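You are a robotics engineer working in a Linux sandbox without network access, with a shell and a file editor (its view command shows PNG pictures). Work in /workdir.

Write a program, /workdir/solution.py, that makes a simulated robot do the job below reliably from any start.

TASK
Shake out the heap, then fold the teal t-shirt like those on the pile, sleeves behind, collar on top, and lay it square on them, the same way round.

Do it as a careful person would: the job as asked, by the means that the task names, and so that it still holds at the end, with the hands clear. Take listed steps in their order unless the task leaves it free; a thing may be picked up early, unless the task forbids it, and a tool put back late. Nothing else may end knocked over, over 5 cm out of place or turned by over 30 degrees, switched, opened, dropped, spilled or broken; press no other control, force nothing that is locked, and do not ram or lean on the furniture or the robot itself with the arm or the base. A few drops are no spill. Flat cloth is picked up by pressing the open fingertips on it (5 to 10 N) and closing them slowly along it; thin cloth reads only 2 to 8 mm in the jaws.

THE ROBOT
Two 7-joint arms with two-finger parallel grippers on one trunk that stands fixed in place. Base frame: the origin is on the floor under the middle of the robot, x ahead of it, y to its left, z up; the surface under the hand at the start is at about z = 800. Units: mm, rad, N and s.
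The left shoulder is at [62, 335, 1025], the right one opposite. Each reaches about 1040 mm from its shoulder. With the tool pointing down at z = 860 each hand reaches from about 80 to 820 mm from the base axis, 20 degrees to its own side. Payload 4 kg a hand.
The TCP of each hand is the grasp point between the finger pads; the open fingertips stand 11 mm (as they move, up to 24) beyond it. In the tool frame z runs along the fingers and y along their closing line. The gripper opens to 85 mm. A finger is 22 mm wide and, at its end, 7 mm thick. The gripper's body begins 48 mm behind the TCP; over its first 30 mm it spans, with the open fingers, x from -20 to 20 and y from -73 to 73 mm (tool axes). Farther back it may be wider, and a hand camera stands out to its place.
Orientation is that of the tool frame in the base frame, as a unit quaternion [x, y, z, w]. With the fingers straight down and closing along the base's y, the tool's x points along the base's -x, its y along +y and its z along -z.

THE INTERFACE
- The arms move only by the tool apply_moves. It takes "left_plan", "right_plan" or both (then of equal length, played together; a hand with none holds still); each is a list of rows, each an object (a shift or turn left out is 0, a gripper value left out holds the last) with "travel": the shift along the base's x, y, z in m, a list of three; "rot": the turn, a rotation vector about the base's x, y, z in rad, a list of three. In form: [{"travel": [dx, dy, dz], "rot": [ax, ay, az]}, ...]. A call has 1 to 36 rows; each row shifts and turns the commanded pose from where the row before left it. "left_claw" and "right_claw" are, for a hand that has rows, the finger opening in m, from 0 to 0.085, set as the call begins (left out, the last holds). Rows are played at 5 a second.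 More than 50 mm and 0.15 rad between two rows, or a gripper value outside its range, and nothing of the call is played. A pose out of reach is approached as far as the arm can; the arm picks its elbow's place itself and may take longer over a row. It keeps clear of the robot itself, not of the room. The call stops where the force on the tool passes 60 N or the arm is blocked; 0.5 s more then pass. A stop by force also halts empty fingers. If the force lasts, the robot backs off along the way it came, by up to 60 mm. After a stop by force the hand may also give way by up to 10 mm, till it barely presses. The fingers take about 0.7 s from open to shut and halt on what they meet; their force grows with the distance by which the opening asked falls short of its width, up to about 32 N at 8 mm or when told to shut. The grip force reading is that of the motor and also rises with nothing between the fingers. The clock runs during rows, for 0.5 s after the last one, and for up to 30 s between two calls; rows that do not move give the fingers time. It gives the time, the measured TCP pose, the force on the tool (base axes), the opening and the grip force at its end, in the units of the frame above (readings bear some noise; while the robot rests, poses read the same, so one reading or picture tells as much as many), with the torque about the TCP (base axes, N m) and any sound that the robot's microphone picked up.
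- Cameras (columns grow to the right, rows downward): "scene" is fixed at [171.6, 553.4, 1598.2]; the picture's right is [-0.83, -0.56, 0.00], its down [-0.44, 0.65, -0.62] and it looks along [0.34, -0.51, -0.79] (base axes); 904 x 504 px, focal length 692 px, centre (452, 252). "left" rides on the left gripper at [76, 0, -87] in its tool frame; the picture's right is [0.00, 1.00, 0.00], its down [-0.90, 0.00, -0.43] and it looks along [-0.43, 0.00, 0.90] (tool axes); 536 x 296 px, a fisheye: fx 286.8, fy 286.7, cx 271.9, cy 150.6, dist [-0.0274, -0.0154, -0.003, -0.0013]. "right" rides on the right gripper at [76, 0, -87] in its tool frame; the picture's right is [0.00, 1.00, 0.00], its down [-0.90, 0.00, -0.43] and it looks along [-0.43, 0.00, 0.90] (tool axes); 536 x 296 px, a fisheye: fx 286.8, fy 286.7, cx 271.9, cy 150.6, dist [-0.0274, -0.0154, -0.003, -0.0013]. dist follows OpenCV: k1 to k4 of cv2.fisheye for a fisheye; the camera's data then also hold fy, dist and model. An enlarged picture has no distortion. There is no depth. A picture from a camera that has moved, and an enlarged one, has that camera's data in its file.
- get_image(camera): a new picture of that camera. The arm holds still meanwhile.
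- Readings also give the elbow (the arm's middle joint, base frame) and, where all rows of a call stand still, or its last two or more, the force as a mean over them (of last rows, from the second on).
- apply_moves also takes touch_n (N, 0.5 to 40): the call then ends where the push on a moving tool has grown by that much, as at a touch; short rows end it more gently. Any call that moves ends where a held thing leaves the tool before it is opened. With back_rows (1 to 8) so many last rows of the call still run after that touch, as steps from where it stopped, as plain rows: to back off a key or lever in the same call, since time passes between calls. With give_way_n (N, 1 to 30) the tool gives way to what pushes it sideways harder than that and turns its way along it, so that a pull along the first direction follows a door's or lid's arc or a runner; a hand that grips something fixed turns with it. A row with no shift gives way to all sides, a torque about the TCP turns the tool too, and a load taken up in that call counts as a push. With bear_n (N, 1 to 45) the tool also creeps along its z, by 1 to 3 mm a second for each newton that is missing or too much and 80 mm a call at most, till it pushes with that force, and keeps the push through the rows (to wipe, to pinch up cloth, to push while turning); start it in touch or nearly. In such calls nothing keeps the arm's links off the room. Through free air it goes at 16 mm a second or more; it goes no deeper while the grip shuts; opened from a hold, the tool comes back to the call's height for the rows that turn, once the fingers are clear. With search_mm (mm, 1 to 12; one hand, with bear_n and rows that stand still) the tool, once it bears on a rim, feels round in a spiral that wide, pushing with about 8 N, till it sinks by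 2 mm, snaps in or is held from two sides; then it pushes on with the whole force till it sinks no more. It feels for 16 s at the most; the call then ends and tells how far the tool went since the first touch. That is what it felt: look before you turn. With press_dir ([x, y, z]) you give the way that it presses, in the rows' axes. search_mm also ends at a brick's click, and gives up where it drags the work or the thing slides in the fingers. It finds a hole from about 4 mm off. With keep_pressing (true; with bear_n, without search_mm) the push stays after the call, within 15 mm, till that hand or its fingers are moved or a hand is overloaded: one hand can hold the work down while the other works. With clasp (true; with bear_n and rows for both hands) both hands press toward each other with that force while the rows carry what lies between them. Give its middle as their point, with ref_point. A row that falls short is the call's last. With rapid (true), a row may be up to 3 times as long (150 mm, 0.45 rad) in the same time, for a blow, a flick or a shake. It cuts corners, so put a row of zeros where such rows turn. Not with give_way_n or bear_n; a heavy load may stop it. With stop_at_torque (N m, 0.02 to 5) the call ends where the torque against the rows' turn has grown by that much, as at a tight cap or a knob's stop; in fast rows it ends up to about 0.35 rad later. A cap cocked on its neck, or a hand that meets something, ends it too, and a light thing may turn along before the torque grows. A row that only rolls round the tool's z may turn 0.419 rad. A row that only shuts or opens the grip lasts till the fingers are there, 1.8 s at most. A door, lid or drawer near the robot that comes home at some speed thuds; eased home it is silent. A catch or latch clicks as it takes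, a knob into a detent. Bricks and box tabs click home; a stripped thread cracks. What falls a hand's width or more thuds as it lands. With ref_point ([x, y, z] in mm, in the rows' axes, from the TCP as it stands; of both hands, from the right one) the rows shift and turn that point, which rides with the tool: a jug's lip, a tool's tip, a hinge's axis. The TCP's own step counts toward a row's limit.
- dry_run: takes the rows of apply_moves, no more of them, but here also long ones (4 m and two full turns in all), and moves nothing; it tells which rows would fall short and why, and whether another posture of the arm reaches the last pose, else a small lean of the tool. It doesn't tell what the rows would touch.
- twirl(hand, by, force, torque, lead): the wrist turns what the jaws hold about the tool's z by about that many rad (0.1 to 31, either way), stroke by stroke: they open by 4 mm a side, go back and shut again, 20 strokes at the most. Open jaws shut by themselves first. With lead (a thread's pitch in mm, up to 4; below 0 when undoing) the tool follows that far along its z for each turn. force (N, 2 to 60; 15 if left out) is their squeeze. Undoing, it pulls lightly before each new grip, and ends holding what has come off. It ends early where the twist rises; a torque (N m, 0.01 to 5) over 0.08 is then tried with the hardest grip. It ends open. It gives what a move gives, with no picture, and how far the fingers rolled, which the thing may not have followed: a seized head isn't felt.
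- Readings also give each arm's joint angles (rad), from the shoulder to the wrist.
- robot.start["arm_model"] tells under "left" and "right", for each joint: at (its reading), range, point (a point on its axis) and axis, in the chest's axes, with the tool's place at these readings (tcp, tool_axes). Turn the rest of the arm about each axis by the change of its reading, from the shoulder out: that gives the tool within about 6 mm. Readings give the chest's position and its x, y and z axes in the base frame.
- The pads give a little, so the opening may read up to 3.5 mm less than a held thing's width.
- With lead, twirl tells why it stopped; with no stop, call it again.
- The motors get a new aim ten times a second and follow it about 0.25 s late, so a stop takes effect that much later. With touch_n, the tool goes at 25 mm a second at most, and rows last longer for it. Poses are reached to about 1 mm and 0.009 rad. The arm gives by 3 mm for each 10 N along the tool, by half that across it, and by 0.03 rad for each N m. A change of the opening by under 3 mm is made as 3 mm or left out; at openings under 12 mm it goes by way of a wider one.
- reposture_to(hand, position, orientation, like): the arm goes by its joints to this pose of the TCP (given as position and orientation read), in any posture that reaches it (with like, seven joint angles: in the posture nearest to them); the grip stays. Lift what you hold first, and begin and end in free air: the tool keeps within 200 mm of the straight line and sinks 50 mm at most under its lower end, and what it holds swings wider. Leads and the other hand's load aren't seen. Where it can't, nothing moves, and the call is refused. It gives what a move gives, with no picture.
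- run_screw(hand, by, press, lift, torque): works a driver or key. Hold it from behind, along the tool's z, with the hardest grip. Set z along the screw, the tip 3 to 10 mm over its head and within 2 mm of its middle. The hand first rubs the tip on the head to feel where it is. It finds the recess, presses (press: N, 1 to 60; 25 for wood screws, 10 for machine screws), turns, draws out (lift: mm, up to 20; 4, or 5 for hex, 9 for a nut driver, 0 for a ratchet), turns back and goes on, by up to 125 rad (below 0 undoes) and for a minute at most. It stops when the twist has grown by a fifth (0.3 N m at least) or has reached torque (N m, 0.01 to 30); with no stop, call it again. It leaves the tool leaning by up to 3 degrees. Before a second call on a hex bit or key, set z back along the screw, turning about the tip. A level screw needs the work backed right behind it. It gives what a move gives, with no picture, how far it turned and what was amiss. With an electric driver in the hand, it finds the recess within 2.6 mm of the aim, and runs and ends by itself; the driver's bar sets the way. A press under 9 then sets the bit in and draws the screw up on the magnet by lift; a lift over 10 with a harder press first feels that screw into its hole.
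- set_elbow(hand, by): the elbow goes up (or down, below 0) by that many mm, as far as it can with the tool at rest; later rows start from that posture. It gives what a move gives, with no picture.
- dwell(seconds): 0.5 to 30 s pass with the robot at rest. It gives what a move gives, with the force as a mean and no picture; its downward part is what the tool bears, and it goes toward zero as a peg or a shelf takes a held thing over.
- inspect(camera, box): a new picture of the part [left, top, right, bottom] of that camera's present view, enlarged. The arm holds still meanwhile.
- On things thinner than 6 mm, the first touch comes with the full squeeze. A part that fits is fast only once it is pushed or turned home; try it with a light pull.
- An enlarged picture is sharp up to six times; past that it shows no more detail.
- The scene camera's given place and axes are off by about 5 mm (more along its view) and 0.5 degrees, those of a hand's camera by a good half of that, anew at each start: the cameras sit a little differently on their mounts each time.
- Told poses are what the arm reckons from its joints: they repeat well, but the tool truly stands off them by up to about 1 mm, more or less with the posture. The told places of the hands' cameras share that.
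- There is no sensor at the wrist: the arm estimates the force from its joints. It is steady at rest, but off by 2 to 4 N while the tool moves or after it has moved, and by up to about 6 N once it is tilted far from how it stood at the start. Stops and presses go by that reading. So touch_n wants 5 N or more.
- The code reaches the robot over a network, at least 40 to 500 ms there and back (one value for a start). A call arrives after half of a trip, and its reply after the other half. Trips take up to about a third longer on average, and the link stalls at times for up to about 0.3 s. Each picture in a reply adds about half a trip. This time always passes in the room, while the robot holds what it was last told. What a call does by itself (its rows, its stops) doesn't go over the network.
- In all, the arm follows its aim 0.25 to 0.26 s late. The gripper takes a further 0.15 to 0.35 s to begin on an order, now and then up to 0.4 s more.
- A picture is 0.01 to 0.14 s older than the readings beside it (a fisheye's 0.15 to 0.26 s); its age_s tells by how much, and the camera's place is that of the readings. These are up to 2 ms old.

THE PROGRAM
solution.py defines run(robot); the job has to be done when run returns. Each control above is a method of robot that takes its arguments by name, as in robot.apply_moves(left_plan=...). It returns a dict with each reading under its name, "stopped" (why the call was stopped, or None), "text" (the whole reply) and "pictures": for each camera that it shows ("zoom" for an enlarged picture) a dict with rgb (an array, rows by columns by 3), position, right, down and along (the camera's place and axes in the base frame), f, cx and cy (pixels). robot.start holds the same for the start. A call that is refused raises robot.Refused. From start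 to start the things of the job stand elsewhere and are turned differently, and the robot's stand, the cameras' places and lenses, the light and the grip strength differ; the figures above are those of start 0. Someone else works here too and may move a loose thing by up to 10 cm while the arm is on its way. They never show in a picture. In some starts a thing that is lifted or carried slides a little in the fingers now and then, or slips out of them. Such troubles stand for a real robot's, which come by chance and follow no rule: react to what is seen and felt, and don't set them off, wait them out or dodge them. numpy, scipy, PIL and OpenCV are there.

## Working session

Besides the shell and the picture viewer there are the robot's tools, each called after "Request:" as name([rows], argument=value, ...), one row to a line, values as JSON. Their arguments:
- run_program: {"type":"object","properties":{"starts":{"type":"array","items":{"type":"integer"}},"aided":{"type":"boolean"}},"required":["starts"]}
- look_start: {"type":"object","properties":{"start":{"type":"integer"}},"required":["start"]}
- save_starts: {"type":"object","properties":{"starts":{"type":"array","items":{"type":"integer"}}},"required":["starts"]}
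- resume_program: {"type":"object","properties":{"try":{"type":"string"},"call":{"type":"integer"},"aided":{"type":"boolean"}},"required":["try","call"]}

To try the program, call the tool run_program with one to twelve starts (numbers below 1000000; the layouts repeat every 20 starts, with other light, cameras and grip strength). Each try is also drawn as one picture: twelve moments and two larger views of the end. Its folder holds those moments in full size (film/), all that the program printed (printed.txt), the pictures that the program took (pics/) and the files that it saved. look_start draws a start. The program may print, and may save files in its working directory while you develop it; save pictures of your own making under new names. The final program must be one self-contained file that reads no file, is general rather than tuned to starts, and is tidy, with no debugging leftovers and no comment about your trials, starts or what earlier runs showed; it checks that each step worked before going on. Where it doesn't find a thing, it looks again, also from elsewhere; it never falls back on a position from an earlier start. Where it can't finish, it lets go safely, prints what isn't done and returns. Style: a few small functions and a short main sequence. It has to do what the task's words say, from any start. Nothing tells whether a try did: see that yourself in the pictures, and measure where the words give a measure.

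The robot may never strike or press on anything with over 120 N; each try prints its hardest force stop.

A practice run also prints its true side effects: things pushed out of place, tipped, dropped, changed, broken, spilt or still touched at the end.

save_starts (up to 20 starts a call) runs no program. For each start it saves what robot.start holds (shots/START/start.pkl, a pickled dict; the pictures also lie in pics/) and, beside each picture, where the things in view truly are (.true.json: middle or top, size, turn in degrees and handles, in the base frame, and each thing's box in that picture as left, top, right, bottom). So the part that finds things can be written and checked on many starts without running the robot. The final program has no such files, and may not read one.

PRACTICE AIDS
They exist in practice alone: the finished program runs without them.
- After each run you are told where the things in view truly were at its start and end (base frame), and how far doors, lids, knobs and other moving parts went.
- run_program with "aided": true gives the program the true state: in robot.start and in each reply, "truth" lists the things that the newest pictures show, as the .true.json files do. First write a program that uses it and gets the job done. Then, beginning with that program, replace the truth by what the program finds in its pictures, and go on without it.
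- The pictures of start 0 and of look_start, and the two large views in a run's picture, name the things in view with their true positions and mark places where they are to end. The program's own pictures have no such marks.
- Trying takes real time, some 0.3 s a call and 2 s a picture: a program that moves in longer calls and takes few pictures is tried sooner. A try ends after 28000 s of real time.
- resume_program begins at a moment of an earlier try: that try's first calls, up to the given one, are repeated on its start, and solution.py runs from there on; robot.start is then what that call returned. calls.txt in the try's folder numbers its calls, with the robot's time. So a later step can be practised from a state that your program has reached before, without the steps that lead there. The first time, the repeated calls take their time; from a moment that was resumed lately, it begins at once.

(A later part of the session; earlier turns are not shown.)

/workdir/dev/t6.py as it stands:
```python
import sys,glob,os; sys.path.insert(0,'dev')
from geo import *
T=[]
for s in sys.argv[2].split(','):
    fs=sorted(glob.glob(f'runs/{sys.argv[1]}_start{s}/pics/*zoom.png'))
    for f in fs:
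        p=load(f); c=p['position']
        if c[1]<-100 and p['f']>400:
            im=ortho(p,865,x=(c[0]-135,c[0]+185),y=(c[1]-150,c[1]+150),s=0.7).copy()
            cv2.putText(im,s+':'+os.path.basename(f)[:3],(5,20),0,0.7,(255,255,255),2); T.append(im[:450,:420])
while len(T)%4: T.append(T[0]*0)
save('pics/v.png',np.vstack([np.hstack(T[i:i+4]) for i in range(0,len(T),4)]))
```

Request:
run_program(starts=[30,31,32,33,35,36,37,38,39,22,26,28], aided=true)

```text
start 30: the program ran to its end; ended at 621 s after 300 calls; force stops 0; side effects: none; picture: runs/017_start30/film.png
truly, at the start (base frame, mm): teal t-shirt middle [490.0, 159.0, 832.0], its own corners (two of the hem, then the upper outer ends) [[411.0, 155.0, 801.0], [483.0, 163.0, 801.0], [539.0, 61.0, 801.0], [435.0, 236.0, 801.0]], the middle of its top edge [574.0, 137.0, 805.0], 21% lying open; folded red t-shirt middle [450.0, -262.0, 837.0], turned -88.0 degrees; folded blue t-shirt middle [454.0, -265.0, 816.0], turned -89.0 degrees; shirt board middle [450.0, -264.0, 803.0], turned -88.0 degrees
truly, at the end (base frame, mm): teal t-shirt middle [456.0, -268.0, 861.0], its own corners (two of the hem, then the upper outer ends) [[543.0, -192.0, 854.0], [529.0, -340.0, 849.0], [503.0, -222.0, 866.0], [485.0, -283.0, 858.0]], the middle of its top edge [572.0, -270.0, 840.0], 28% lying open; folded red t-shirt middle [449.0, -261.0, 837.0], turned -88.0 degrees; folded blue t-shirt middle [453.0, -265.0, 816.0], turned -89.0 degrees; shirt board middle [450.0, -264.0, 803.0], turned -88.0 degrees
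Trouble: again.

start 31: the program ran to its end; ended at 661 s after 330 calls; force stops 0; side effects: sample tee is still touched; picture: runs/017_start31/film.png
truly, at the start (base frame, mm): teal t-shirt middle [484.0, 141.0, 832.0], its own corners (two of the hem, then the upper outer ends) [[563.0, 146.0, 801.0], [491.0, 137.0, 801.0], [435.0, 239.0, 801.0], [539.0, 64.0, 801.0]], the middle of its top edge [400.0, 163.0, 805.0], 20% lying open; folded red t-shirt middle [455.0, -318.0, 837.0], turned -81.0 degrees; folded blue t-shirt middle [459.0, -316.0, 816.0], turned -82.0 degrees; shirt board middle [456.0, -320.0, 803.0], turned -82.0 degrees
truly, at the end (base frame, mm): teal t-shirt middle [495.0, 115.0, 812.0], its own corners (two of the hem, then the upper outer ends) [[462.0, 17.0, 813.0], [544.0, 39.0, 813.0], [482.0, 79.0, 815.0], [534.0, 87.0, 816.0]], the middle of its top edge [527.0, 9.0, 802.0], 24% lying open
Trouble: again.

start 32: the program ran to its end; ended at 559 s after 252 calls; force stops 0; side effects: none; picture: runs/017_start32/film.png
truly, at the start (base frame, mm): teal t-shirt middle [490.0, 159.0, 832.0], its own corners (two of the hem, then the upper outer ends) [[411.0, 155.0, 801.0], [483.0, 163.0, 801.0], [539.0, 61.0, 801.0], [435.0, 236.0, 801.0]], the middle of its top edge [574.0, 137.0, 805.0], 21% lying open; folded red t-shirt middle [449.0, -212.0, 837.0], turned -88.0 degrees; folded blue t-shirt middle [453.0, -216.0, 816.0], turned -89.0 degrees; shirt board middle [450.0, -215.0, 803.0], turned -89.0 degrees
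truly, at the end (base frame, mm): teal t-shirt middle [436.0, -199.0, 863.0], its own corners (two of the hem, then the upper outer ends) [[521.0, -127.0, 852.0], [514.0, -230.0, 862.0], [439.0, -214.0, 858.0], [466.0, -218.0, 858.0]], the middle of its top edge [554.0, -181.0, 849.0], 28% lying open; folded red t-shirt middle [449.0, -212.0, 837.0], turned -88.0 degrees; folded blue t-shirt middle [453.0, -216.0, 816.0], turned -89.0 degrees; shirt board middle [450.0, -215.0, 803.0], turned -89.0 degrees

start 33: the program ran to its end; ended at 489 s after 256 calls; force stops 0; side effects: none; picture: runs/017_start33/film.png
truly, at the start (base frame, mm): teal t-shirt middle [484.0, 141.0, 832.0], its own corners (two of the hem, then the upper outer ends) [[563.0, 145.0, 801.0], [491.0, 137.0, 801.0], [435.0, 239.0, 801.0], [539.0, 64.0, 801.0]], the middle of its top edge [400.0, 163.0, 805.0], 20% lying open; folded red t-shirt middle [481.0, -282.0, 837.0], turned -90.0 degrees; folded blue t-shirt middle [483.0, -287.0, 816.0], turned -91.0 degrees; shirt board middle [481.0, -285.0, 803.0], turned -90.0 degrees
truly, at the end (base frame, mm): teal t-shirt middle [472.0, -283.0, 864.0], its own corners (two of the hem, then the upper outer ends) [[567.0, -171.0, 856.0], [517.0, -331.0, 867.0], [520.0, -300.0, 871.0], [507.0, -296.0, 858.0]], the middle of its top edge [583.0, -320.0, 849.0], 28% lying open; folded red t-shirt middle [481.0, -282.0, 837.0], turned -90.0 degrees; folded blue t-shirt middle [483.0, -287.0, 816.0], turned -91.0 degrees; shirt board middle [481.0, -284.0, 803.0], turned -90.0 degrees
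Trouble: again.

start 35: the program ran to its end; ended at 661 s after 309 calls; force stops 0; side effects: none; picture: runs/017_start35/film.png
truly, at the start (base frame, mm): teal t-shirt middle [490.0, 159.0, 832.0], its own corners (two of the hem, then the upper outer ends) [[411.0, 155.0, 801.0], [483.0, 163.0, 801.0], [539.0, 61.0, 801.0], [435.0, 236.0, 801.0]], the middle of its top edge [574.0, 137.0, 805.0], 21% lying open; folded red t-shirt middle [462.0, -246.0, 837.0], turned -81.0 degrees; folded blue t-shirt middle [466.0, -244.0, 816.0], turned -83.0 degrees; shirt board middle [463.0, -248.0, 803.0], turned -82.0 degrees
truly, at the end (base frame, mm): teal t-shirt middle [504.0, 95.0, 813.0], its own corners (two of the hem, then the upper outer ends) [[481.0, -24.0, 802.0], [527.0, -12.0, 802.0], [482.0, 90.0, 819.0], [541.0, 77.0, 818.0]], the middle of its top edge [517.0, -3.0, 802.0], 26% lying open; folded red t-shirt middle [462.0, -246.0, 837.0], turned -81.0 degrees; folded blue t-shirt middle [467.0, -244.0, 816.0], turned -83.0 degrees; shirt board middle [463.0, -248.0, 803.0], turned -82.0 degrees
Trouble: again.

start 36: the program ran to its end; ended at 613 s after 246 calls; force stops 0; side effects: none; picture: runs/017_start36/film.png
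truly, at the start (base frame, mm): teal t-shirt middle [484.0, 141.0, 832.0], its own corners (two of the hem, then the upper outer ends) [[563.0, 146.0, 801.0], [491.0, 137.0, 801.0], [435.0, 239.0, 801.0], [539.0, 64.0, 801.0]], the middle of its top edge [400.0, 163.0, 805.0], 20% lying open; folded red t-shirt middle [459.0, -309.0, 837.0], turned -80.0 degrees; folded blue t-shirt middle [463.0, -308.0, 816.0], turned -81.0 degrees; shirt board middle [460.0, -312.0, 803.0], turned -80.0 degrees
truly, at the end (base frame, mm): teal t-shirt middle [449.0, -306.0, 861.0], its own corners (two of the hem, then the upper outer ends) [[526.0, -236.0, 853.0], [537.0, -331.0, 858.0], [477.0, -273.0, 859.0], [487.0, -326.0, 856.0]], the middle of its top edge [564.0, -301.0, 849.0], 29% lying open; folded red t-shirt middle [459.0, -309.0, 837.0], turned -80.0 degrees; folded blue t-shirt middle [463.0, -308.0, 816.0], turned -81.0 degrees; shirt board middle [460.0, -312.0, 803.0], turned -80.0 degrees
Trouble: again.

start 37: the program ran to its end; ended at 660 s after 272 calls; force stops 0; side effects: none; picture: runs/017_start37/film.png
truly, at the start (base frame, mm): teal t-shirt middle [484.0, 141.0, 832.0], its own corners (two of the hem, then the upper outer ends) [[563.0, 145.0, 801.0], [491.0, 137.0, 801.0], [435.0, 239.0, 801.0], [539.0, 64.0, 801.0]], the middle of its top edge [400.0, 163.0, 805.0], 20% lying open; folded red t-shirt middle [460.0, -321.0, 837.0], turned -90.0 degrees; folded blue t-shirt middle [462.0, -326.0, 816.0], turned -91.0 degrees
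truly, at the end (base frame, mm): teal t-shirt middle [533.0, 172.0, 804.0], its own corners (two of the hem, then the upper outer ends) [[392.0, 389.0, 813.0], [704.0, 393.0, 811.0], [762.0, 65.0, 801.0], [293.0, 74.0, 805.0]], the middle of its top edge [523.0, -22.0, 802.0], 96% lying open; folded red t-shirt middle [460.0, -321.0, 837.0], turned -90.0 degrees; folded blue t-shirt middle [462.0, -326.0, 816.0], turned -91.0 degrees; shirt board middle [460.0, -324.0, 803.0], turned -91.0 degrees
Trouble: again.

start 38: the program ran to its end; ended at 595 s after 260 calls; force stops 0; side effects: none; picture: runs/017_start38/film.png
truly, at the start (base frame, mm): teal t-shirt middle [484.0, 141.0, 832.0], its own corners (two of the hem, then the upper outer ends) [[563.0, 146.0, 801.0], [491.0, 137.0, 801.0], [435.0, 239.0, 801.0], [539.0, 64.0, 801.0]], the middle of its top edge [400.0, 163.0, 805.0], 20% lying open; folded red t-shirt middle [450.0, -255.0, 837.0], turned -90.0 degrees; folded blue t-shirt middle [452.0, -260.0, 816.0], turned -92.0 degrees; shirt board middle [450.0, -257.0, 803.0], turned -91.0 degrees
truly, at the end (base frame, mm): teal t-shirt middle [433.0, -245.0, 865.0], its own corners (two of the hem, then the upper outer ends) [[527.0, -211.0, 851.0], [525.0, -294.0, 857.0], [459.0, -239.0, 867.0], [469.0, -282.0, 873.0]], the middle of its top edge [541.0, -254.0, 849.0], 25% lying open; folded red t-shirt middle [450.0, -254.0, 837.0], turned -90.0 degrees; folded blue t-shirt middle [452.0, -260.0, 816.0], turned -92.0 degrees; shirt board middle [450.0, -257.0, 803.0], turned -91.0 degrees
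Trouble: again.

start 39: the program ran to its end; ended at 611 s after 269 calls; force stops 0; side effects: none; picture: runs/017_start39/film.png
truly, at the start (base frame, mm): teal t-shirt middle [490.0, 159.0, 832.0], its own corners (two of the hem, then the upper outer ends) [[411.0, 155.0, 801.0], [483.0, 163.0, 801.0], [539.0, 61.0, 801.0], [435.0, 236.0, 801.0]], the middle of its top edge [574.0, 137.0, 805.0], 21% lying open; folded red t-shirt middle [443.0, -211.0, 837.0], turned -89.0 degrees; folded blue t-shirt middle [445.0, -215.0, 816.0], turned -90.0 degrees; shirt board middle [443.0, -213.0, 803.0], turned -90.0 degrees
truly, at the end (base frame, mm): teal t-shirt middle [448.0, -198.0, 863.0], its own corners (two of the hem, then the upper outer ends) [[532.0, -111.0, 844.0], [527.0, -236.0, 857.0], [490.0, -224.0, 876.0], [483.0, -211.0, 862.0]], the middle of its top edge [561.0, -210.0, 841.0], 27% lying open; folded red t-shirt middle [443.0, -211.0, 837.0], turned -89.0 degrees; folded blue t-shirt middle [445.0, -215.0, 816.0], turned -90.0 degrees; shirt board middle [443.0, -213.0, 803.0], turned -90.0 degrees
Trouble: again.

start 22: the program ran to its end; ended at 662 s after 296 calls; force stops 0; side effects: sample tee is still touched; picture: runs/017_start22/film.png
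truly, at the start (base frame, mm): teal t-shirt middle [490.0, 159.0, 832.0], its own corners (two of the hem, then the upper outer ends) [[411.0, 155.0, 801.0], [483.0, 163.0, 801.0], [539.0, 61.0, 801.0], [435.0, 236.0, 801.0]], the middle of its top edge [574.0, 137.0, 805.0], 21% lying open; folded red t-shirt middle [468.0, -242.0, 837.0], turned -93.0 degrees; folded blue t-shirt middle [469.0, -249.0, 816.0], turned -94.0 degrees; shirt board middle [468.0, -245.0, 803.0], turned -94.0 degrees
truly, at the end (base frame, mm): teal t-shirt middle [478.0, 285.0, 816.0], its own corners (two of the hem, then the upper outer ends) [[423.0, 71.0, 802.0], [441.0, 211.0, 820.0], [494.0, 537.0, 874.0], [524.0, 101.0, 801.0]], the middle of its top edge [536.0, 348.0, 802.0], 43% lying open; folded red t-shirt middle [468.0, -242.0, 837.0], turned -93.0 degrees; shirt board middle [468.0, -244.0, 803.0], turned -94.0 degrees; folded blue t-shirt middle [469.0, -249.0, 816.0], turned -94.0 degrees
Trouble: again.

start 26: the program ran to its end; ended at 578 s after 295 calls; force stops 0; side effects: none; picture: runs/017_start26/film.png
truly, at the start (base frame, mm): teal t-shirt middle [490.0, 159.0, 832.0], its own corners (two of the hem, then the upper outer ends) [[411.0, 155.0, 801.0], [483.0, 163.0, 801.0], [539.0, 61.0, 801.0], [435.0, 236.0, 801.0]], the middle of its top edge [574.0, 137.0, 805.0], 21% lying open; folded red t-shirt middle [465.0, -302.0, 837.0], turned -92.0 degrees; folded blue t-shirt middle [466.0, -309.0, 816.0], turned -93.0 degrees; shirt board middle [465.0, -305.0, 803.0], turned -93.0 degrees
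truly, at the end (base frame, mm): teal t-shirt middle [451.0, -287.0, 862.0], its own corners (two of the hem, then the upper outer ends) [[537.0, -243.0, 859.0], [544.0, -312.0, 855.0], [484.0, -259.0, 860.0], [471.0, -313.0, 856.0]], the middle of its top edge [563.0, -276.0, 849.0], 28% lying open; folded red t-shirt middle [465.0, -302.0, 837.0], turned -92.0 degrees; folded blue t-shirt middle [466.0, -309.0, 816.0], turned -93.0 degrees; shirt board middle [465.0, -305.0, 803.0], turned -93.0 degrees
Trouble: again.

start 28: the program ran to its end; ended at 661 s after 327 calls; force stops 0; side effects: sample tee is still touched; picture: runs/017_start28/film.png
truly, at the start (base frame, mm): teal t-shirt middle [490.0, 159.0, 832.0], its own corners (two of the hem, then the upper outer ends) [[411.0, 155.0, 801.0], [483.0, 163.0, 801.0], [539.0, 61.0, 801.0], [435.0, 236.0, 801.0]], the middle of its top edge [574.0, 137.0, 805.0], 21% lying open; folded red t-shirt middle [471.0, -251.0, 837.0], turned -90.0 degrees; folded blue t-shirt middle [473.0, -257.0, 816.0], turned -92.0 degrees; shirt board middle [472.0, -254.0, 803.0], turned -91.0 degrees
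truly, at the end (base frame, mm): teal t-shirt middle [478.0, 384.0, 1181.0], its own corners (two of the hem, then the upper outer ends) [[538.0, 450.0, 1006.0], [496.0, 431.0, 968.0], [382.0, 366.0, 1140.0], [540.0, 333.0, 1230.0]], the middle of its top edge [477.0, 329.0, 1327.0], 15% lying open; book middle [780.0, 344.0, 1543.0], turned -90.0 degrees; book middle [780.0, 300.0, 1543.0], turned -90.0 degrees; book middle [780.0, 388.0, 1543.0], turned -90.0 degrees; book middle [780.0, 256.0, 1543.0], turned -90.0 degrees; book middle [780.0, 432.0, 1543.0], turned -90.0 degrees; book middle [780.0, 476.0, 1543.0], turned -90.0 degrees; book middle [780.0, 520.0, 1543.0], turned -90.0 degrees
Trouble: again.
```

```bash
cd /workdir; for s in 30 31 32 33 35 36 37 38 39 22 26 28; do echo "== $s"; grep -v '^#\|^      q\|TRUTH\|^  \|^Trace\|^LIFTED\|^TAUT\|^STRETCHED\|^$' runs/017_start$s/log.txt | cut -c1-130 | sed 's/\.0\b//g; s/\. / /g; s/  */ /g' | awk '/^SPAN/{printf "%s ", $2; next} /^FIT|^CREASED|^OP|^FOLD|^FIRST|^STRIP|^HEM|^BUNDLE|^PILE|^PICK|^CHECK/{printf "%s; ", $0; if ($1=="OP" && $2!="shake_out" && $2!="sleeve") print ""; next} {print}' ; done; python dev/t6.py 017 30,31,32,33,35,36,37,38,39,22,26,28
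```

```text
== 30
10 {'cap': 660, 'scoop': 56, 'wipe': 30, 'drag': 15, 'aim': 1.5, 'skew': 0}
FIT 27828 False 0.2 [401 143 190.]; OP shake_out right 6; 237 481 FIT 103992 True 0.717 [553 307 140.]; CREASED 0.95 [557 308 140 -2 161.]; OP spread 308 331 2.4 2.8; 
FIT 138384 True 0.958 [521 81 267.]; OP hem [[687, 394], [406, 395]]; 
FIT 127332 False 0.894 [447 206 182.]; OP spread 308 313 2.4 2.8; 
FIT 132400 False 0.929 [524 83 270.]; FOLD 1 [92 82.] [170 103.] 2.4 3.6; FIRST 0.974 [545 83 271 360 85.]; FOLD -1 [97 79.] [223 119.] 2.4 2; STRIP [519 91 268.] [420 195.] 0.905; HEM [352 345.] 3.2 3.2; BUNDLE [520 103 268.] [220 196.] 0.912; PILE [[449.5, -265.6], 3.1, [233.3, 195.7], [443.6, -261.8], 820.1]; PICK 6.8 6.8 [[448, 201], [596, 205]]; CHECK [[19, 1], [-22, 9]] [230 206.] 0.884 76 [ 45 -12.]; BAD the shirt is not square on the pile
TROUBLE 304 again
FIT 47756 True 0.341 [ 382 -288 190.]; OP shake_out right 7.2; 298 455 FIT 83732 False 0.596 [560 163 222.]; CREASED 0.933 [616 140 224 1 108.]; OP sleeve right [703 -6.] 3.6; 444 FIT 86396 False 0.615 [561 139 222.]; CREASED 0.952 [604 122 224 -0 115.]; OP spread 238 263 2.4 2.8; 
FIT 126708 False 0.887 [548 101 279.]; OP spread 308 315 3.2 3.2; 
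FIT 136132 False 0.951 [512 71 271.]; FOLD 1 [92 82.] [253 94.] 2.8 3.6; FIRST 0.966 [524 78 270 360 83.]; FOLD -1 [100 82.] [223 115.] 2.4 2.4; STRIP [496 79 268.] [425 184.] 0.921; HEM [351 366.] 4 3.2; BUNDLE [497 91 269.] [216 191.] 0.906; PILE [[448.8, -264.4], 2.3, [233, 195.6], [443.3, -260.9], 819.5]; PICK 7.2 8.4 [[426, 189], [570, 191]]; CHECK [[26, 2], [-23, 20]] [236 217.] 0.845 140 [ 28 -18.]; BAD the shirt is not square on the pile
RuntimeError: enough
== 31
0 {'cap': 660, 'scoop': 56, 'wipe': 30, 'drag': 15, 'aim': 0, 'skew': 12}
FIT 27504 False 0.198 [396 129 190.]; OP shake_out right 4.3; 226 461 FIT 88256 False 0.612 [563 272 140.]; CREASED 0.949 [599 288 142 1 125.]; OP spread 278 296 2.4 2.4; 
FIT 132012 False 0.921 [522 86 267.]; OP spread 308 328 3.2 2.7; 
FIT 138128 False 0.956 [524 72 268.]; FOLD 1 [92 82.] [245 116.] 3.2 2.4; FIRST 0.965 [532 74 267 359 91.]; FOLD -1 [93 83.] [225 90.] 2.7 3.2; STRIP [514 79 266.] [431 187.] 0.898; HEM [370 355.] 3.2 2.7; BUNDLE [514 92 266.] [217 189.] 0.923; PILE [[451.2, -313.6], 9.6, [225.5, 185.8], [441.8, -314], 844.2]; PICK 7.3 5.9 [[449, 195], [592, 191]]; CHECK [[5, 9], [-2, -5]] [229 190.] 0.901 212 [16 17.]; GOOD 261
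TROUBLE 261 again
FIT 50020 True 0.356 [ 368 -329 190.]; OP shake_out right 5.9; 316 450 FIT 64736 False 0.457 [566 151 222.]; CREASED 0.758 [726 83 274 4 0.]; OP shake_out right 3.5; 380 431 411 FIT 79752 False 0.55 [563 142 223.]; CREASED 0.904 [685 134 235 3 53.]; OP sleeve right [606 -1.] 2.4; 455 FIT 89400 False 0.628 [560 169 221.]; CREASED 0.952 [601 151 227 3 120.]; OP spread 248 270 2.7 2.7; 
FIT 130512 False 0.912 [544 89 276.]; OP spread 308 330 3.2 2.7; 
FIT 139732 False 0.957 [518 70 272.]; FOLD 1 [92 82.] [261 94.] 2.4 2.7; FIRST 0.967 [529 75 272 363 79.]; FOLD -1 [102 79.] [217 111.] 3.2 2.7; STRIP [495 75 267.] [426 178.] 0.923; HEM [364 361.] 2.4 3.5; BUNDLE [494 82 270.] [220 181.] 0.917; PILE [[451.6, -313.8], 9.5, [225.8, 186.4], [441.6, -314.3], 843.5]; RuntimeError: time cap
== 32
3 {'cap': 660, 'scoop': 56, 'wipe': 30, 'drag': 30, 'aim': 1.5, 'skew': 12}
FIT 28584 False 0.206 [407 139 190.]; OP shake_out right 8.8; 254 428 470 FIT 70376 False 0.486 [566 310 136.]; CREASED 0.823 [664 318 133 -2 74.]; OP sleeve left [698 480.] 2.8; 459 FIT 105316 True 0.718 [557 294 140.]; CREASED 0.941 [562 292 142 2 154.]; OP spread 308 334 2.8 2.4; 
FIT 138036 True 0.942 [529 72 269.]; OP hem [[693, 386], [413, 389]]; 
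FIT 126180 False 0.879 [467 174 186.]; OP spread 308 314 3.2 3.2; 
FIT 124284 False 0.857 [514 60 264.]; CREASED 0.863 [524 84 265 82 290.]; OP sleeve right [276 72.] 2.4; 432 FIT 106912 True 0.732 [531 174 218.]; CREASED 0.914 [536 174 218 -0 173.]; OP spread 308 334 3.2 2.8; 
FIT 143960 True 0.97 [529 76 269.]; OP hem [[681, 394], [393, 386]]; 
FIT 129064 False 0.894 [454 180 185.]; OP spread 308 278 3.2 4.4; 
FIT 137776 False 0.948 [554 76 272.]; FOLD 1 [92 82.] [158 112.] 2.4 2; FIRST 0.977 [556 77 272 362 100.]; FOLD -1 [82 72.] [263 123.] 3.6 4; STRIP [554 75 271.] [436 180.] 0.925; HEM [380 378.] 3.6 2.8; BUNDLE [555 80 270.] [218 180.] 0.921; PILE [[445.1, -211.1], 1.6, [225.4, 188.8], [435.9, -211], 843.1]; PICK 6.4 5.6 [[488, 181], [624, 187]]; CHECK [[8, 22], [-3, -16]] [230 195.] 0.859 444 [13 22.]; BAD the shirt is not square on the pile
RuntimeError: enough
== 33
0 {'cap': 660, 'scoop': 56, 'wipe': 30, 'drag': 15, 'aim': 0, 'skew': 12}
FIT 27864 False 0.201 [395 134 190.]; OP shake_out right 5.3; 241 471 FIT 100160 False 0.652 [692 239 -0.]; CREASED 0.938 [561 290 144 0 147.]; OP spread 308 331 2.8 2.8; 
FIT 139376 False 0.949 [535 80 269.]; FOLD 1 [92 82.] [169 114.] 2.5 2.5; FIRST 0.952 [548 82 267 359 92.]; FOLD -1 [98 79.] [230 115.] 2.5 2.5; STRIP [539 81 269.] [440 195.] 0.915; HEM [390 370.] 2.5 3.1; BUNDLE [533 90 267.] [227 197.] 0.903; PILE [[474.2, -285.2], 0.6, [226.6, 187.2], [465.4, -284.4], 838.5]; PICK 8.1 7.3 [[463, 199], [615, 199]]; CHECK [[9, 3], [-0, 6]] [235 197.] 0.893 240 [ 20 -11.]; GOOD 224
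TROUBLE 224 again
FIT 51104 True 0.363 [ 394 -304 190.]; OP shake_out right 4.8; 331 457 FIT 85408 False 0.561 [533 298 125.]; CREASED 0.906 [684 118 234 -4 28.]; OP sleeve right [524 6.] 2.8; 488 FIT 90464 False 0.627 [555 171 218.]; CREASED 0.954 [586 158 219 0 126.]; OP spread 278 299 2.5 3.1; 
FIT 140672 False 0.962 [539 89 274.]; FOLD 1 [92 82.] [215 108.] 2.5 3.1; FIRST 0.972 [551 97 274 360 70.]; FOLD -1 [102 75.] [218 120.] 3.1 2.5; STRIP [515 90 267.] [433 171.] 0.936; HEM [377 366.] 3.1 3.6; BUNDLE [506 97 271.] [212 181.] 0.91; PILE [[475, -284.5], 0, [224, 187], [465.8, -283.9], 838.9]; PICK 5.9 7.3 [[435, 195], [573, 193]]; CHECK [[7, 15], [-5, 10]] [226 212.] 0.809 524 [ 24 -29.]; BAD the shirt is not square on the pile
RuntimeError: enough
== 35
0 {'cap': 660, 'scoop': 56, 'wipe': 30, 'drag': 15, 'aim': 0, 'skew': 12}
FIT 28224 False 0.202 [406 136 190.]; OP shake_out right 9.6; 248 429 452 FIT 81124 True 0.576 [573 315 139.]; CREASED 0.907 [620 334 138 -0 110.]; OP spread 258 281 2.3 4.4; 
FIT 116040 True 0.817 [492 89 258.]; CREASED 0.861 [484 109 254 90 276.]; OP sleeve right [330 165.] 4.4; 427 FIT 94356 False 0.656 [564 155 221.]; CREASED 0.947 [580 151 217 1 138.]; OP spread 308 336 2.9 2.9; 
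FIT 139052 False 0.963 [513 72 270.]; FOLD 1 [92 82.] [250 93.] 2.3 2.9; FIRST 0.979 [526 75 269 359 89.]; FOLD -1 [97 75.] [232 131.] 2.3 3.6; STRIP [509 77 267.] [431 180.] 0.892; HEM [375 365.] 2.9 4.4; BUNDLE [512 85 271.] [211 185.] 0.925; PILE [[455.5, -246.9], 8.7, [226.9, 190], [445.8, -246.8], 840.8]; PICK 8.8 7.2 [[443, 183], [578, 183]]; CHECK [[5, 10], [-7, 5]] [225 206.] 0.881 348 [23 -5.]; GOOD 368
TROUBLE 368 again
FIT 50964 True 0.361 [ 379 -261 190.]; OP shake_out right 8.1; 315 454 FIT 65400 False 0.464 [577 150 223.]; CREASED 0.751 [732 87 275 6 7.]; OP shake_out left 4.4; 293 480 FIT 105948 False 0.73 [550 163 219.]; CREASED 0.95 [558 163 219 1 166.]; OP spread 308 334 3.2 2.9; 
FIT 139296 False 0.958 [522 67 271.]; FOLD 1 [92 82.] [258 90.] 2.9 2.9; FIRST 0.976 [533 74 270 360 85.]; FOLD -1 [98 77.] [202 125.] 2.3 3.6; STRIP [509 74 268.] [429 181.] 0.92; HEM [368 372.] 3.6 3.6; BUNDLE [509 73 271.] [213 183.] 0.93; RuntimeError: time cap
== 36
0 {'cap': 660, 'scoop': 56, 'wipe': 30, 'drag': 15, 'aim': 0, 'skew': 12}
FIT 27264 False 0.196 [396 130 190.]; OP shake_out right 4.4; 229 470 FIT 85620 False 0.597 [564 281 142.]; CREASED 0.94 [600 291 143 1 122.]; OP spread 278 299 3.3 2.4; 
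FIT 128648 False 0.899 [514 83 264.]; OP spread 308 329 3.3 2.4; 
FIT 136972 False 0.959 [516 69 268.]; FOLD 1 [92 82.] [224 112.] 3.5 2.9; FIRST 0.955 [527 72 267 359 85.]; FOLD -1 [102 86.] [222 90.] 2.9 2.9; STRIP [498 70 264.] [440 185.] 0.901; HEM [389 365.] 2.4 3.5; BUNDLE [496 82 264.] [217 188.] 0.889; PILE [[455.1, -309.4], 11.1, [226.8, 187.6], [445.8, -310.2], 841.8]; PICK 7.9 7.3 [[436, 186], [579, 178]]; CHECK [[1, 10], [-4, -1]] [224 197.] 0.888 384 [19 2.]; GOOD 332
TROUBLE 332 again
FIT 49436 True 0.352 [ 372 -329 190.]; OP shake_out right 8.4; 311 462 FIT 104100 False 0.711 [550 166 219.]; CREASED 0.943 [560 161 219 -0 156.]; OP spread 308 330 2.9 3.3; 
FIT 141040 False 0.967 [518 75 271.]; FOLD 1 [92 82.] [261 102.] 2.9 2.4; FIRST 0.977 [535 79 271 361 84.]; FOLD -1 [100 82.] [220 110.] 2.4 3.5; STRIP [509 76 268.] [432 186.] 0.894; HEM [375 372.] 4.4 3.5; BUNDLE [512 84 272.] [210 186.] 0.938; PILE [[455.1, -308.9], 11.1, [227.1, 187.9], [446, -309.7], 841]; PICK 8.4 6.8 [[439, 177], [576, 185]]; CHECK [[-0, 13], [-6, 5]] [221 207.] 0.875 140 [16 -9.]; GOOD 611
RuntimeError: enough
== 37
0 {'cap': 660, 'scoop': 56, 'wipe': 30, 'drag': 15, 'aim': 0, 'skew': 12}
FIT 27016 False 0.194 [399 131 190.]; OP shake_out right 3.5; 228 472 FIT 85264 False 0.593 [570 285 142.]; CREASED 0.945 [609 295 142 1 118.]; OP spread 268 289 3.2 3.2; 
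FIT 130128 False 0.913 [520 81 265.]; OP spread 308 328 3.2 3.2; 
FIT 135252 False 0.945 [526 65 267.]; FOLD 1 [92 82.] [204 108.] 2.4 1.9; FIRST 0.968 [536 66 266 358 93.]; FOLD -1 [89 80.] [247 112.] 2.4 3.5; STRIP [528 71 267.] [430 178.] 0.942; HEM [370 368.] 2.9 3.5; BUNDLE [524 84 268.] [217 182.] 0.929; PILE [[456.5, -319.5], 0, [225, 187], [447.4, -318.7], 842.5]; PICK 5.1 6.7 [[460, 187], [597, 185]]; CHECK [[7, 16], [-6, -5]] [226 198.] 0.902 92 [28 13.]; BAD the shirt does not lie smooth on the pile
TROUBLE 316 again
FIT 51380 True 0.364 [ 383 -337 190.]; OP shake_out right 7.2; 329 461 FIT 66908 False 0.475 [562 143 220.]; CREASED 0.814 [672 122 230 2 70.]; OP shake_out left 4; 322 422 449 FIT 87476 True 0.618 [574 161 223.]; CREASED 0.942 [613 144 226 2 116.]; OP spread 238 262 2.9 2.9; 
FIT 129236 True 0.905 [549 90 276.]; OP hem [[651, 410], [380, 389]]; 
FIT 130540 False 0.912 [450 246 174.]; OP spread 308 318 2.4 4.5; 
RuntimeError: time cap
== 38
0 {'cap': 660, 'scoop': 56, 'wipe': 30, 'drag': 15, 'aim': 0, 'skew': 12}
FIT 27644 False 0.198 [396 121 190.]; OP shake_out right 7.5; 192 455 FIT 89060 False 0.622 [563 162 219.]; CREASED 0.959 [591 154 220 0 124.]; OP spread 278 301 2.3 2.3; 
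FIT 135576 False 0.93 [527 77 274.]; OP spread 308 329 2.3 2.3; 
FIT 140548 False 0.956 [519 76 272.]; FOLD 1 [92 82.] [261 97.] 2 2.3; FIRST 0.967 [535 76 273 362 86.]; FOLD -1 [102 72.] [221 126.] 2.9 3.2; STRIP [507 79 266.] [428 179.] 0.892; HEM [368 353.] 3.5 6.7; BUNDLE [509 80 270.] [210 184.] 0.934; PILE [[445.2, -249.7], -0.6, [224.6, 187], [435, -248.6], 843.4]; PICK 8.4 7.5 [[440, 175], [574, 175]]; CHECK [[-34, 14], [20, -1]] [211 200.] 0.856 452 [-23 -10.]; BAD the shirt is not square on the pile
TROUBLE 305 again
FIT 46016 True 0.328 [ 330 -258 190.]; OP shake_out right 5.2; 293 455 FIT 83732 False 0.594 [573 134 220.]; CREASED 0.908 [615 120 223 2 121.]; OP spread 258 284 2.3 2.3; 
FIT 134872 False 0.929 [541 84 277.]; OP spread 308 332 2.3 2.3; 
FIT 138988 False 0.961 [516 70 270.]; FOLD 1 [92 82.] [253 104.] 2 2.3; FIRST 0.971 [531 75 270 360 80.]; FOLD -1 [102 84.] [217 110.] 2.9 3.5; STRIP [502 75 267.] [424 181.] 0.93; HEM [349 368.] 5.2 4.3; BUNDLE [496 74 270.] [206 180.] 0.928; PILE [[445.2, -248.7], -0.6, [224.6, 189], [434.7, -248.3], 842.7]; PICK 8.7 7.5 [[428, 165], [564, 169]]; CHECK [[-9, 11], [1, -13]] [217 187.] 0.882 256 [-0 -0.]; GOOD 594
RuntimeError: enough
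== 39
0 {'cap': 660, 'scoop': 56, 'wipe': 30, 'drag': 15, 'aim': 0, 'skew': 12}
FIT 28196 False 0.202 [403 140 190.]; OP shake_out right 4; 233 427 463 FIT 93216 False 0.649 [546 291 140.]; CREASED 0.964 [572 297 141 0 134.]; OP spread 298 321 2.4 2.8; 
FIT 136808 False 0.957 [523 74 269.]; FOLD 1 [92 82.] [250 121.] 2.4 2.8; FIRST 0.969 [535 75 270 360 84.]; FOLD -1 [101 85.] [209 102.] 2.4 2.4; STRIP [507 81 267.] [422 193.] 0.912; HEM [349 357.] 3.2 3.2; BUNDLE [508 91 269.] [213 195.] 0.924; PILE [[444, -207], 0, [222, 188], [439.9, -205.9], 848.9]; PICK 7.2 7.2 [[435, 187], [585, 185]]; CHECK [[5, 9], [-1, 9]] [226 206.] 0.872 364 False; BAD the shirt does not lie smooth on the pile
TROUBLE 293 again
FIT 52924 False 0.376 [ 361 -211 190.]; OP shake_out right 6; 311 465 FIT 90548 False 0.597 [543 289 126.]; CREASED 0.94 [717 104 242 -1 11.]; OP sleeve right [530 -3.] 2.8; 468 FIT 92188 False 0.651 [564 154 222.]; CREASED 0.963 [589 144 226 1 127.]; OP spread 258 279 2.8 2.8; 
FIT 136716 False 0.948 [538 87 274.]; FOLD 1 [92 82.] [196 93.] 2.4 3.6; FIRST 0.96 [552 92 273 363 83.]; FOLD -1 [102 77.] [218 119.] 2.8 2.8; STRIP [528 90 270.] [428 180.] 0.904; HEM [363 367.] 4.4 2.8; BUNDLE [525 105 271.] [210 180.] 0.932; PILE [[445.6, -205.8], 1.2, [233, 195.2], [444.1, -203], 828.4]; PICK 6.8 6.8 [[457, 195], [591, 205]]; CHECK [[13, 21], [-24, -14]] [222 203.] 0.853 104 [37 -9.]; BAD the shirt is not square on the pile
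RuntimeError: enough
== 22
4 {'cap': 660, 'scoop': 56, 'wipe': 30, 'drag': 15, 'aim': 0, 'skew': 12}
FIT 28736 False 0.206 [404 140 190.]; OP shake_out right 8; 251 419 479 FIT 104480 True 0.717 [546 298 139.]; CREASED 0.947 [549 295 140 -1 158.]; OP spread 308 333 2.5 2.5; 
FIT 142148 True 0.971 [525 75 270.]; OP hem [[683, 392], [400, 395]]; 
FIT 139056 False 0.935 [462 187 186.]; OP spread 308 309 3.2 2.8; 
FIT 135160 False 0.944 [527 75 273.]; FOLD 1 [92 82.] [245 116.] 2.8 2.5; FIRST 0.971 [537 79 271 362 87.]; FOLD -1 [99 82.] [226 104.] 2.5 2; STRIP [508 81 269.] [424 191.] 0.911; HEM [354 368.] 3.5 2.8; BUNDLE [510 86 269.] [221 198.] 0.897; PILE [[466.6, -244.5], -2.2, [227.2, 189.5], [457.1, -242.5], 846.5]; PICK 7.2 6 [[436, 189], [586, 191]]; CHECK [[14, 9], [-4, 8]] [237 206.] 0.896 16 [27 -8.]; BAD the shirt does not lie smooth on the pile
TROUBLE 353 again
FIT 55872 True 0.397 [ 395 -260 190.]; OP shake_out right 6.8; 320 455 FIT 58316 False 0.415 [570 156 222.]; OP shake_out left 2; 356 406 425 FIT 67600 True 0.484 [581 140 224.]; CREASED 0.832 [660 125 233 3 77.]; OP sleeve right [676 -1.] 2.8; 440 FIT 75200 True 0.537 [568 174 225.]; CREASED 0.886 [665 146 236 4 70.]; OP sleeve left [485 283.] 2.5; RuntimeError: time cap
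== 26
1 {'cap': 660, 'scoop': 56, 'wipe': 30, 'drag': 30, 'aim': 0, 'skew': 12}
FIT 28476 False 0.204 [409 137 190.]; OP shake_out right 9.6; 210 392 422 FIT 75372 False 0.523 [576 315 142.]; CREASED 0.887 [694 339 131 3 55.]; OP sleeve left [615 476.] 2.3; 459 FIT 80340 False 0.558 [560 143 221.]; CREASED 0.909 [621 271 146 2 114.]; OP spread 258 283 3.3 3.3; 
FIT 134516 False 0.937 [513 76 263.]; FOLD 1 [92 82.] [202 118.] 2.3 2.3; FIRST 0.953 [527 80 261 352 91.]; FOLD -1 [93 83.] [237 90.] 2.3 4; STRIP [515 83 261.] [431 181.] 0.895; HEM [374 356.] 2 3.3; BUNDLE [513 89 265.] [213 181.] 0.911; PILE [[462.8, -300.2], -2.3, [228.6, 191.1], [460.5, -298], 831.2]; PICK 7.3 5.9 [[453, 185], [587, 185]]; CHECK [[11, 9], [-14, -7]] [226 193.] 0.873 252 [27 13.]; BAD the shirt does not lie smooth on the pile
TROUBLE 303 again
FIT 45592 True 0.324 [ 392 -311 190.]; OP shake_out right 7.3; 316 447 FIT 72520 False 0.513 [558 288 139.]; CREASED 0.873 [656 136 229 2 77.]; OP sleeve right [671 -21.] 2; 482 FIT 91968 False 0.638 [550 178 216.]; CREASED 0.962 [574 171 214 -3 133.]; OP spread 308 329 3.3 2.6; 
FIT 140984 False 0.961 [522 71 272.]; FOLD 1 [92 82.] [249 105.] 2 2; FIRST 0.971 [533 76 271 361 93.]; FOLD -1 [91 74.] [225 131.] 2.6 4; STRIP [518 73 269.] [431 181.] 0.905; HEM [371 378.] 2.6 3.3; BUNDLE [518 83 275.] [207 183.] 0.943; PILE [[461.5, -298.9], -1.2, [223.1, 185.1], [460.6, -296], 845.1]; PICK 7.6 5.9 [[443, 173], [577, 183]]; CHECK [[7, 19], [-0, -13]] [230 191.] 0.847 388 [10 12.]; GOOD 577
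RuntimeError: enough
== 28
0 {'cap': 660, 'scoop': 56, 'wipe': 30, 'drag': 15, 'aim': 0, 'skew': 12}
FIT 28508 False 0.204 [404 144 190.]; OP shake_out right 8.8; 256 406 458 FIT 79592 False 0.56 [565 310 143.]; CREASED 0.918 [624 329 140 3 99.]; OP sleeve left [706 495.] 3.2; 466 FIT 81868 False 0.572 [567 307 138.]; CREASED 0.94 [630 317 137 -1 97.]; OP sleeve right [479 142.] 2.8; 454 FIT 105112 False 0.725 [551 160 221.]; CREASED 0.956 [559 162 221 1 160.]; OP spread 308 334 3.2 3.2; 
FIT 142080 False 0.97 [525 74 270.]; FOLD 1 [92 82.] [257 111.] 2.4 2.4; FIRST 0.959 [536 76 268 361 91.]; FOLD -1 [92 86.] [228 126.] 2.4 2.8; STRIP [517 78 268.] [435 187.] 0.905; HEM [378 372.] 3.2 3.2; BUNDLE [519 90 270.] [212 186.] 0.956; PILE [[468, -251], 0, [226, 188], [460.6, -248.6], 840.4]; PICK 6.9 7.1 [[450, 189], [588, 189]]; CHECK [[11, 15], [-17, 11]] [220 214.] 0.857 20 [ 28 -21.]; BAD the shirt is not square on the pile
TROUBLE 361 again
FIT 50132 True 0.357 [ 402 -264 190.]; OP shake_out right 3.2; 288 433 399 FIT 89976 False 0.637 [578 304 139.]; CREASED 0.891 [636 175 217 3 115.]; OP sleeve right [738 9.] 2.4; 418 FIT 87916 False 0.621 [566 301 133.]; CREASED 0.902 [613 172 209 -4 117.]; OP spread 288 313 4.8 4.8; 
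FIT 89264 False 0.632 [418 138 189.]; CREASED 0.863 [515 113 256 62 149.]; OP sleeve right [344 132.] 2.4; 420 FIT 57880 False 0.412 [583 333 139.]; OP shake_out left 4.8; 311 RuntimeError: time cap
```

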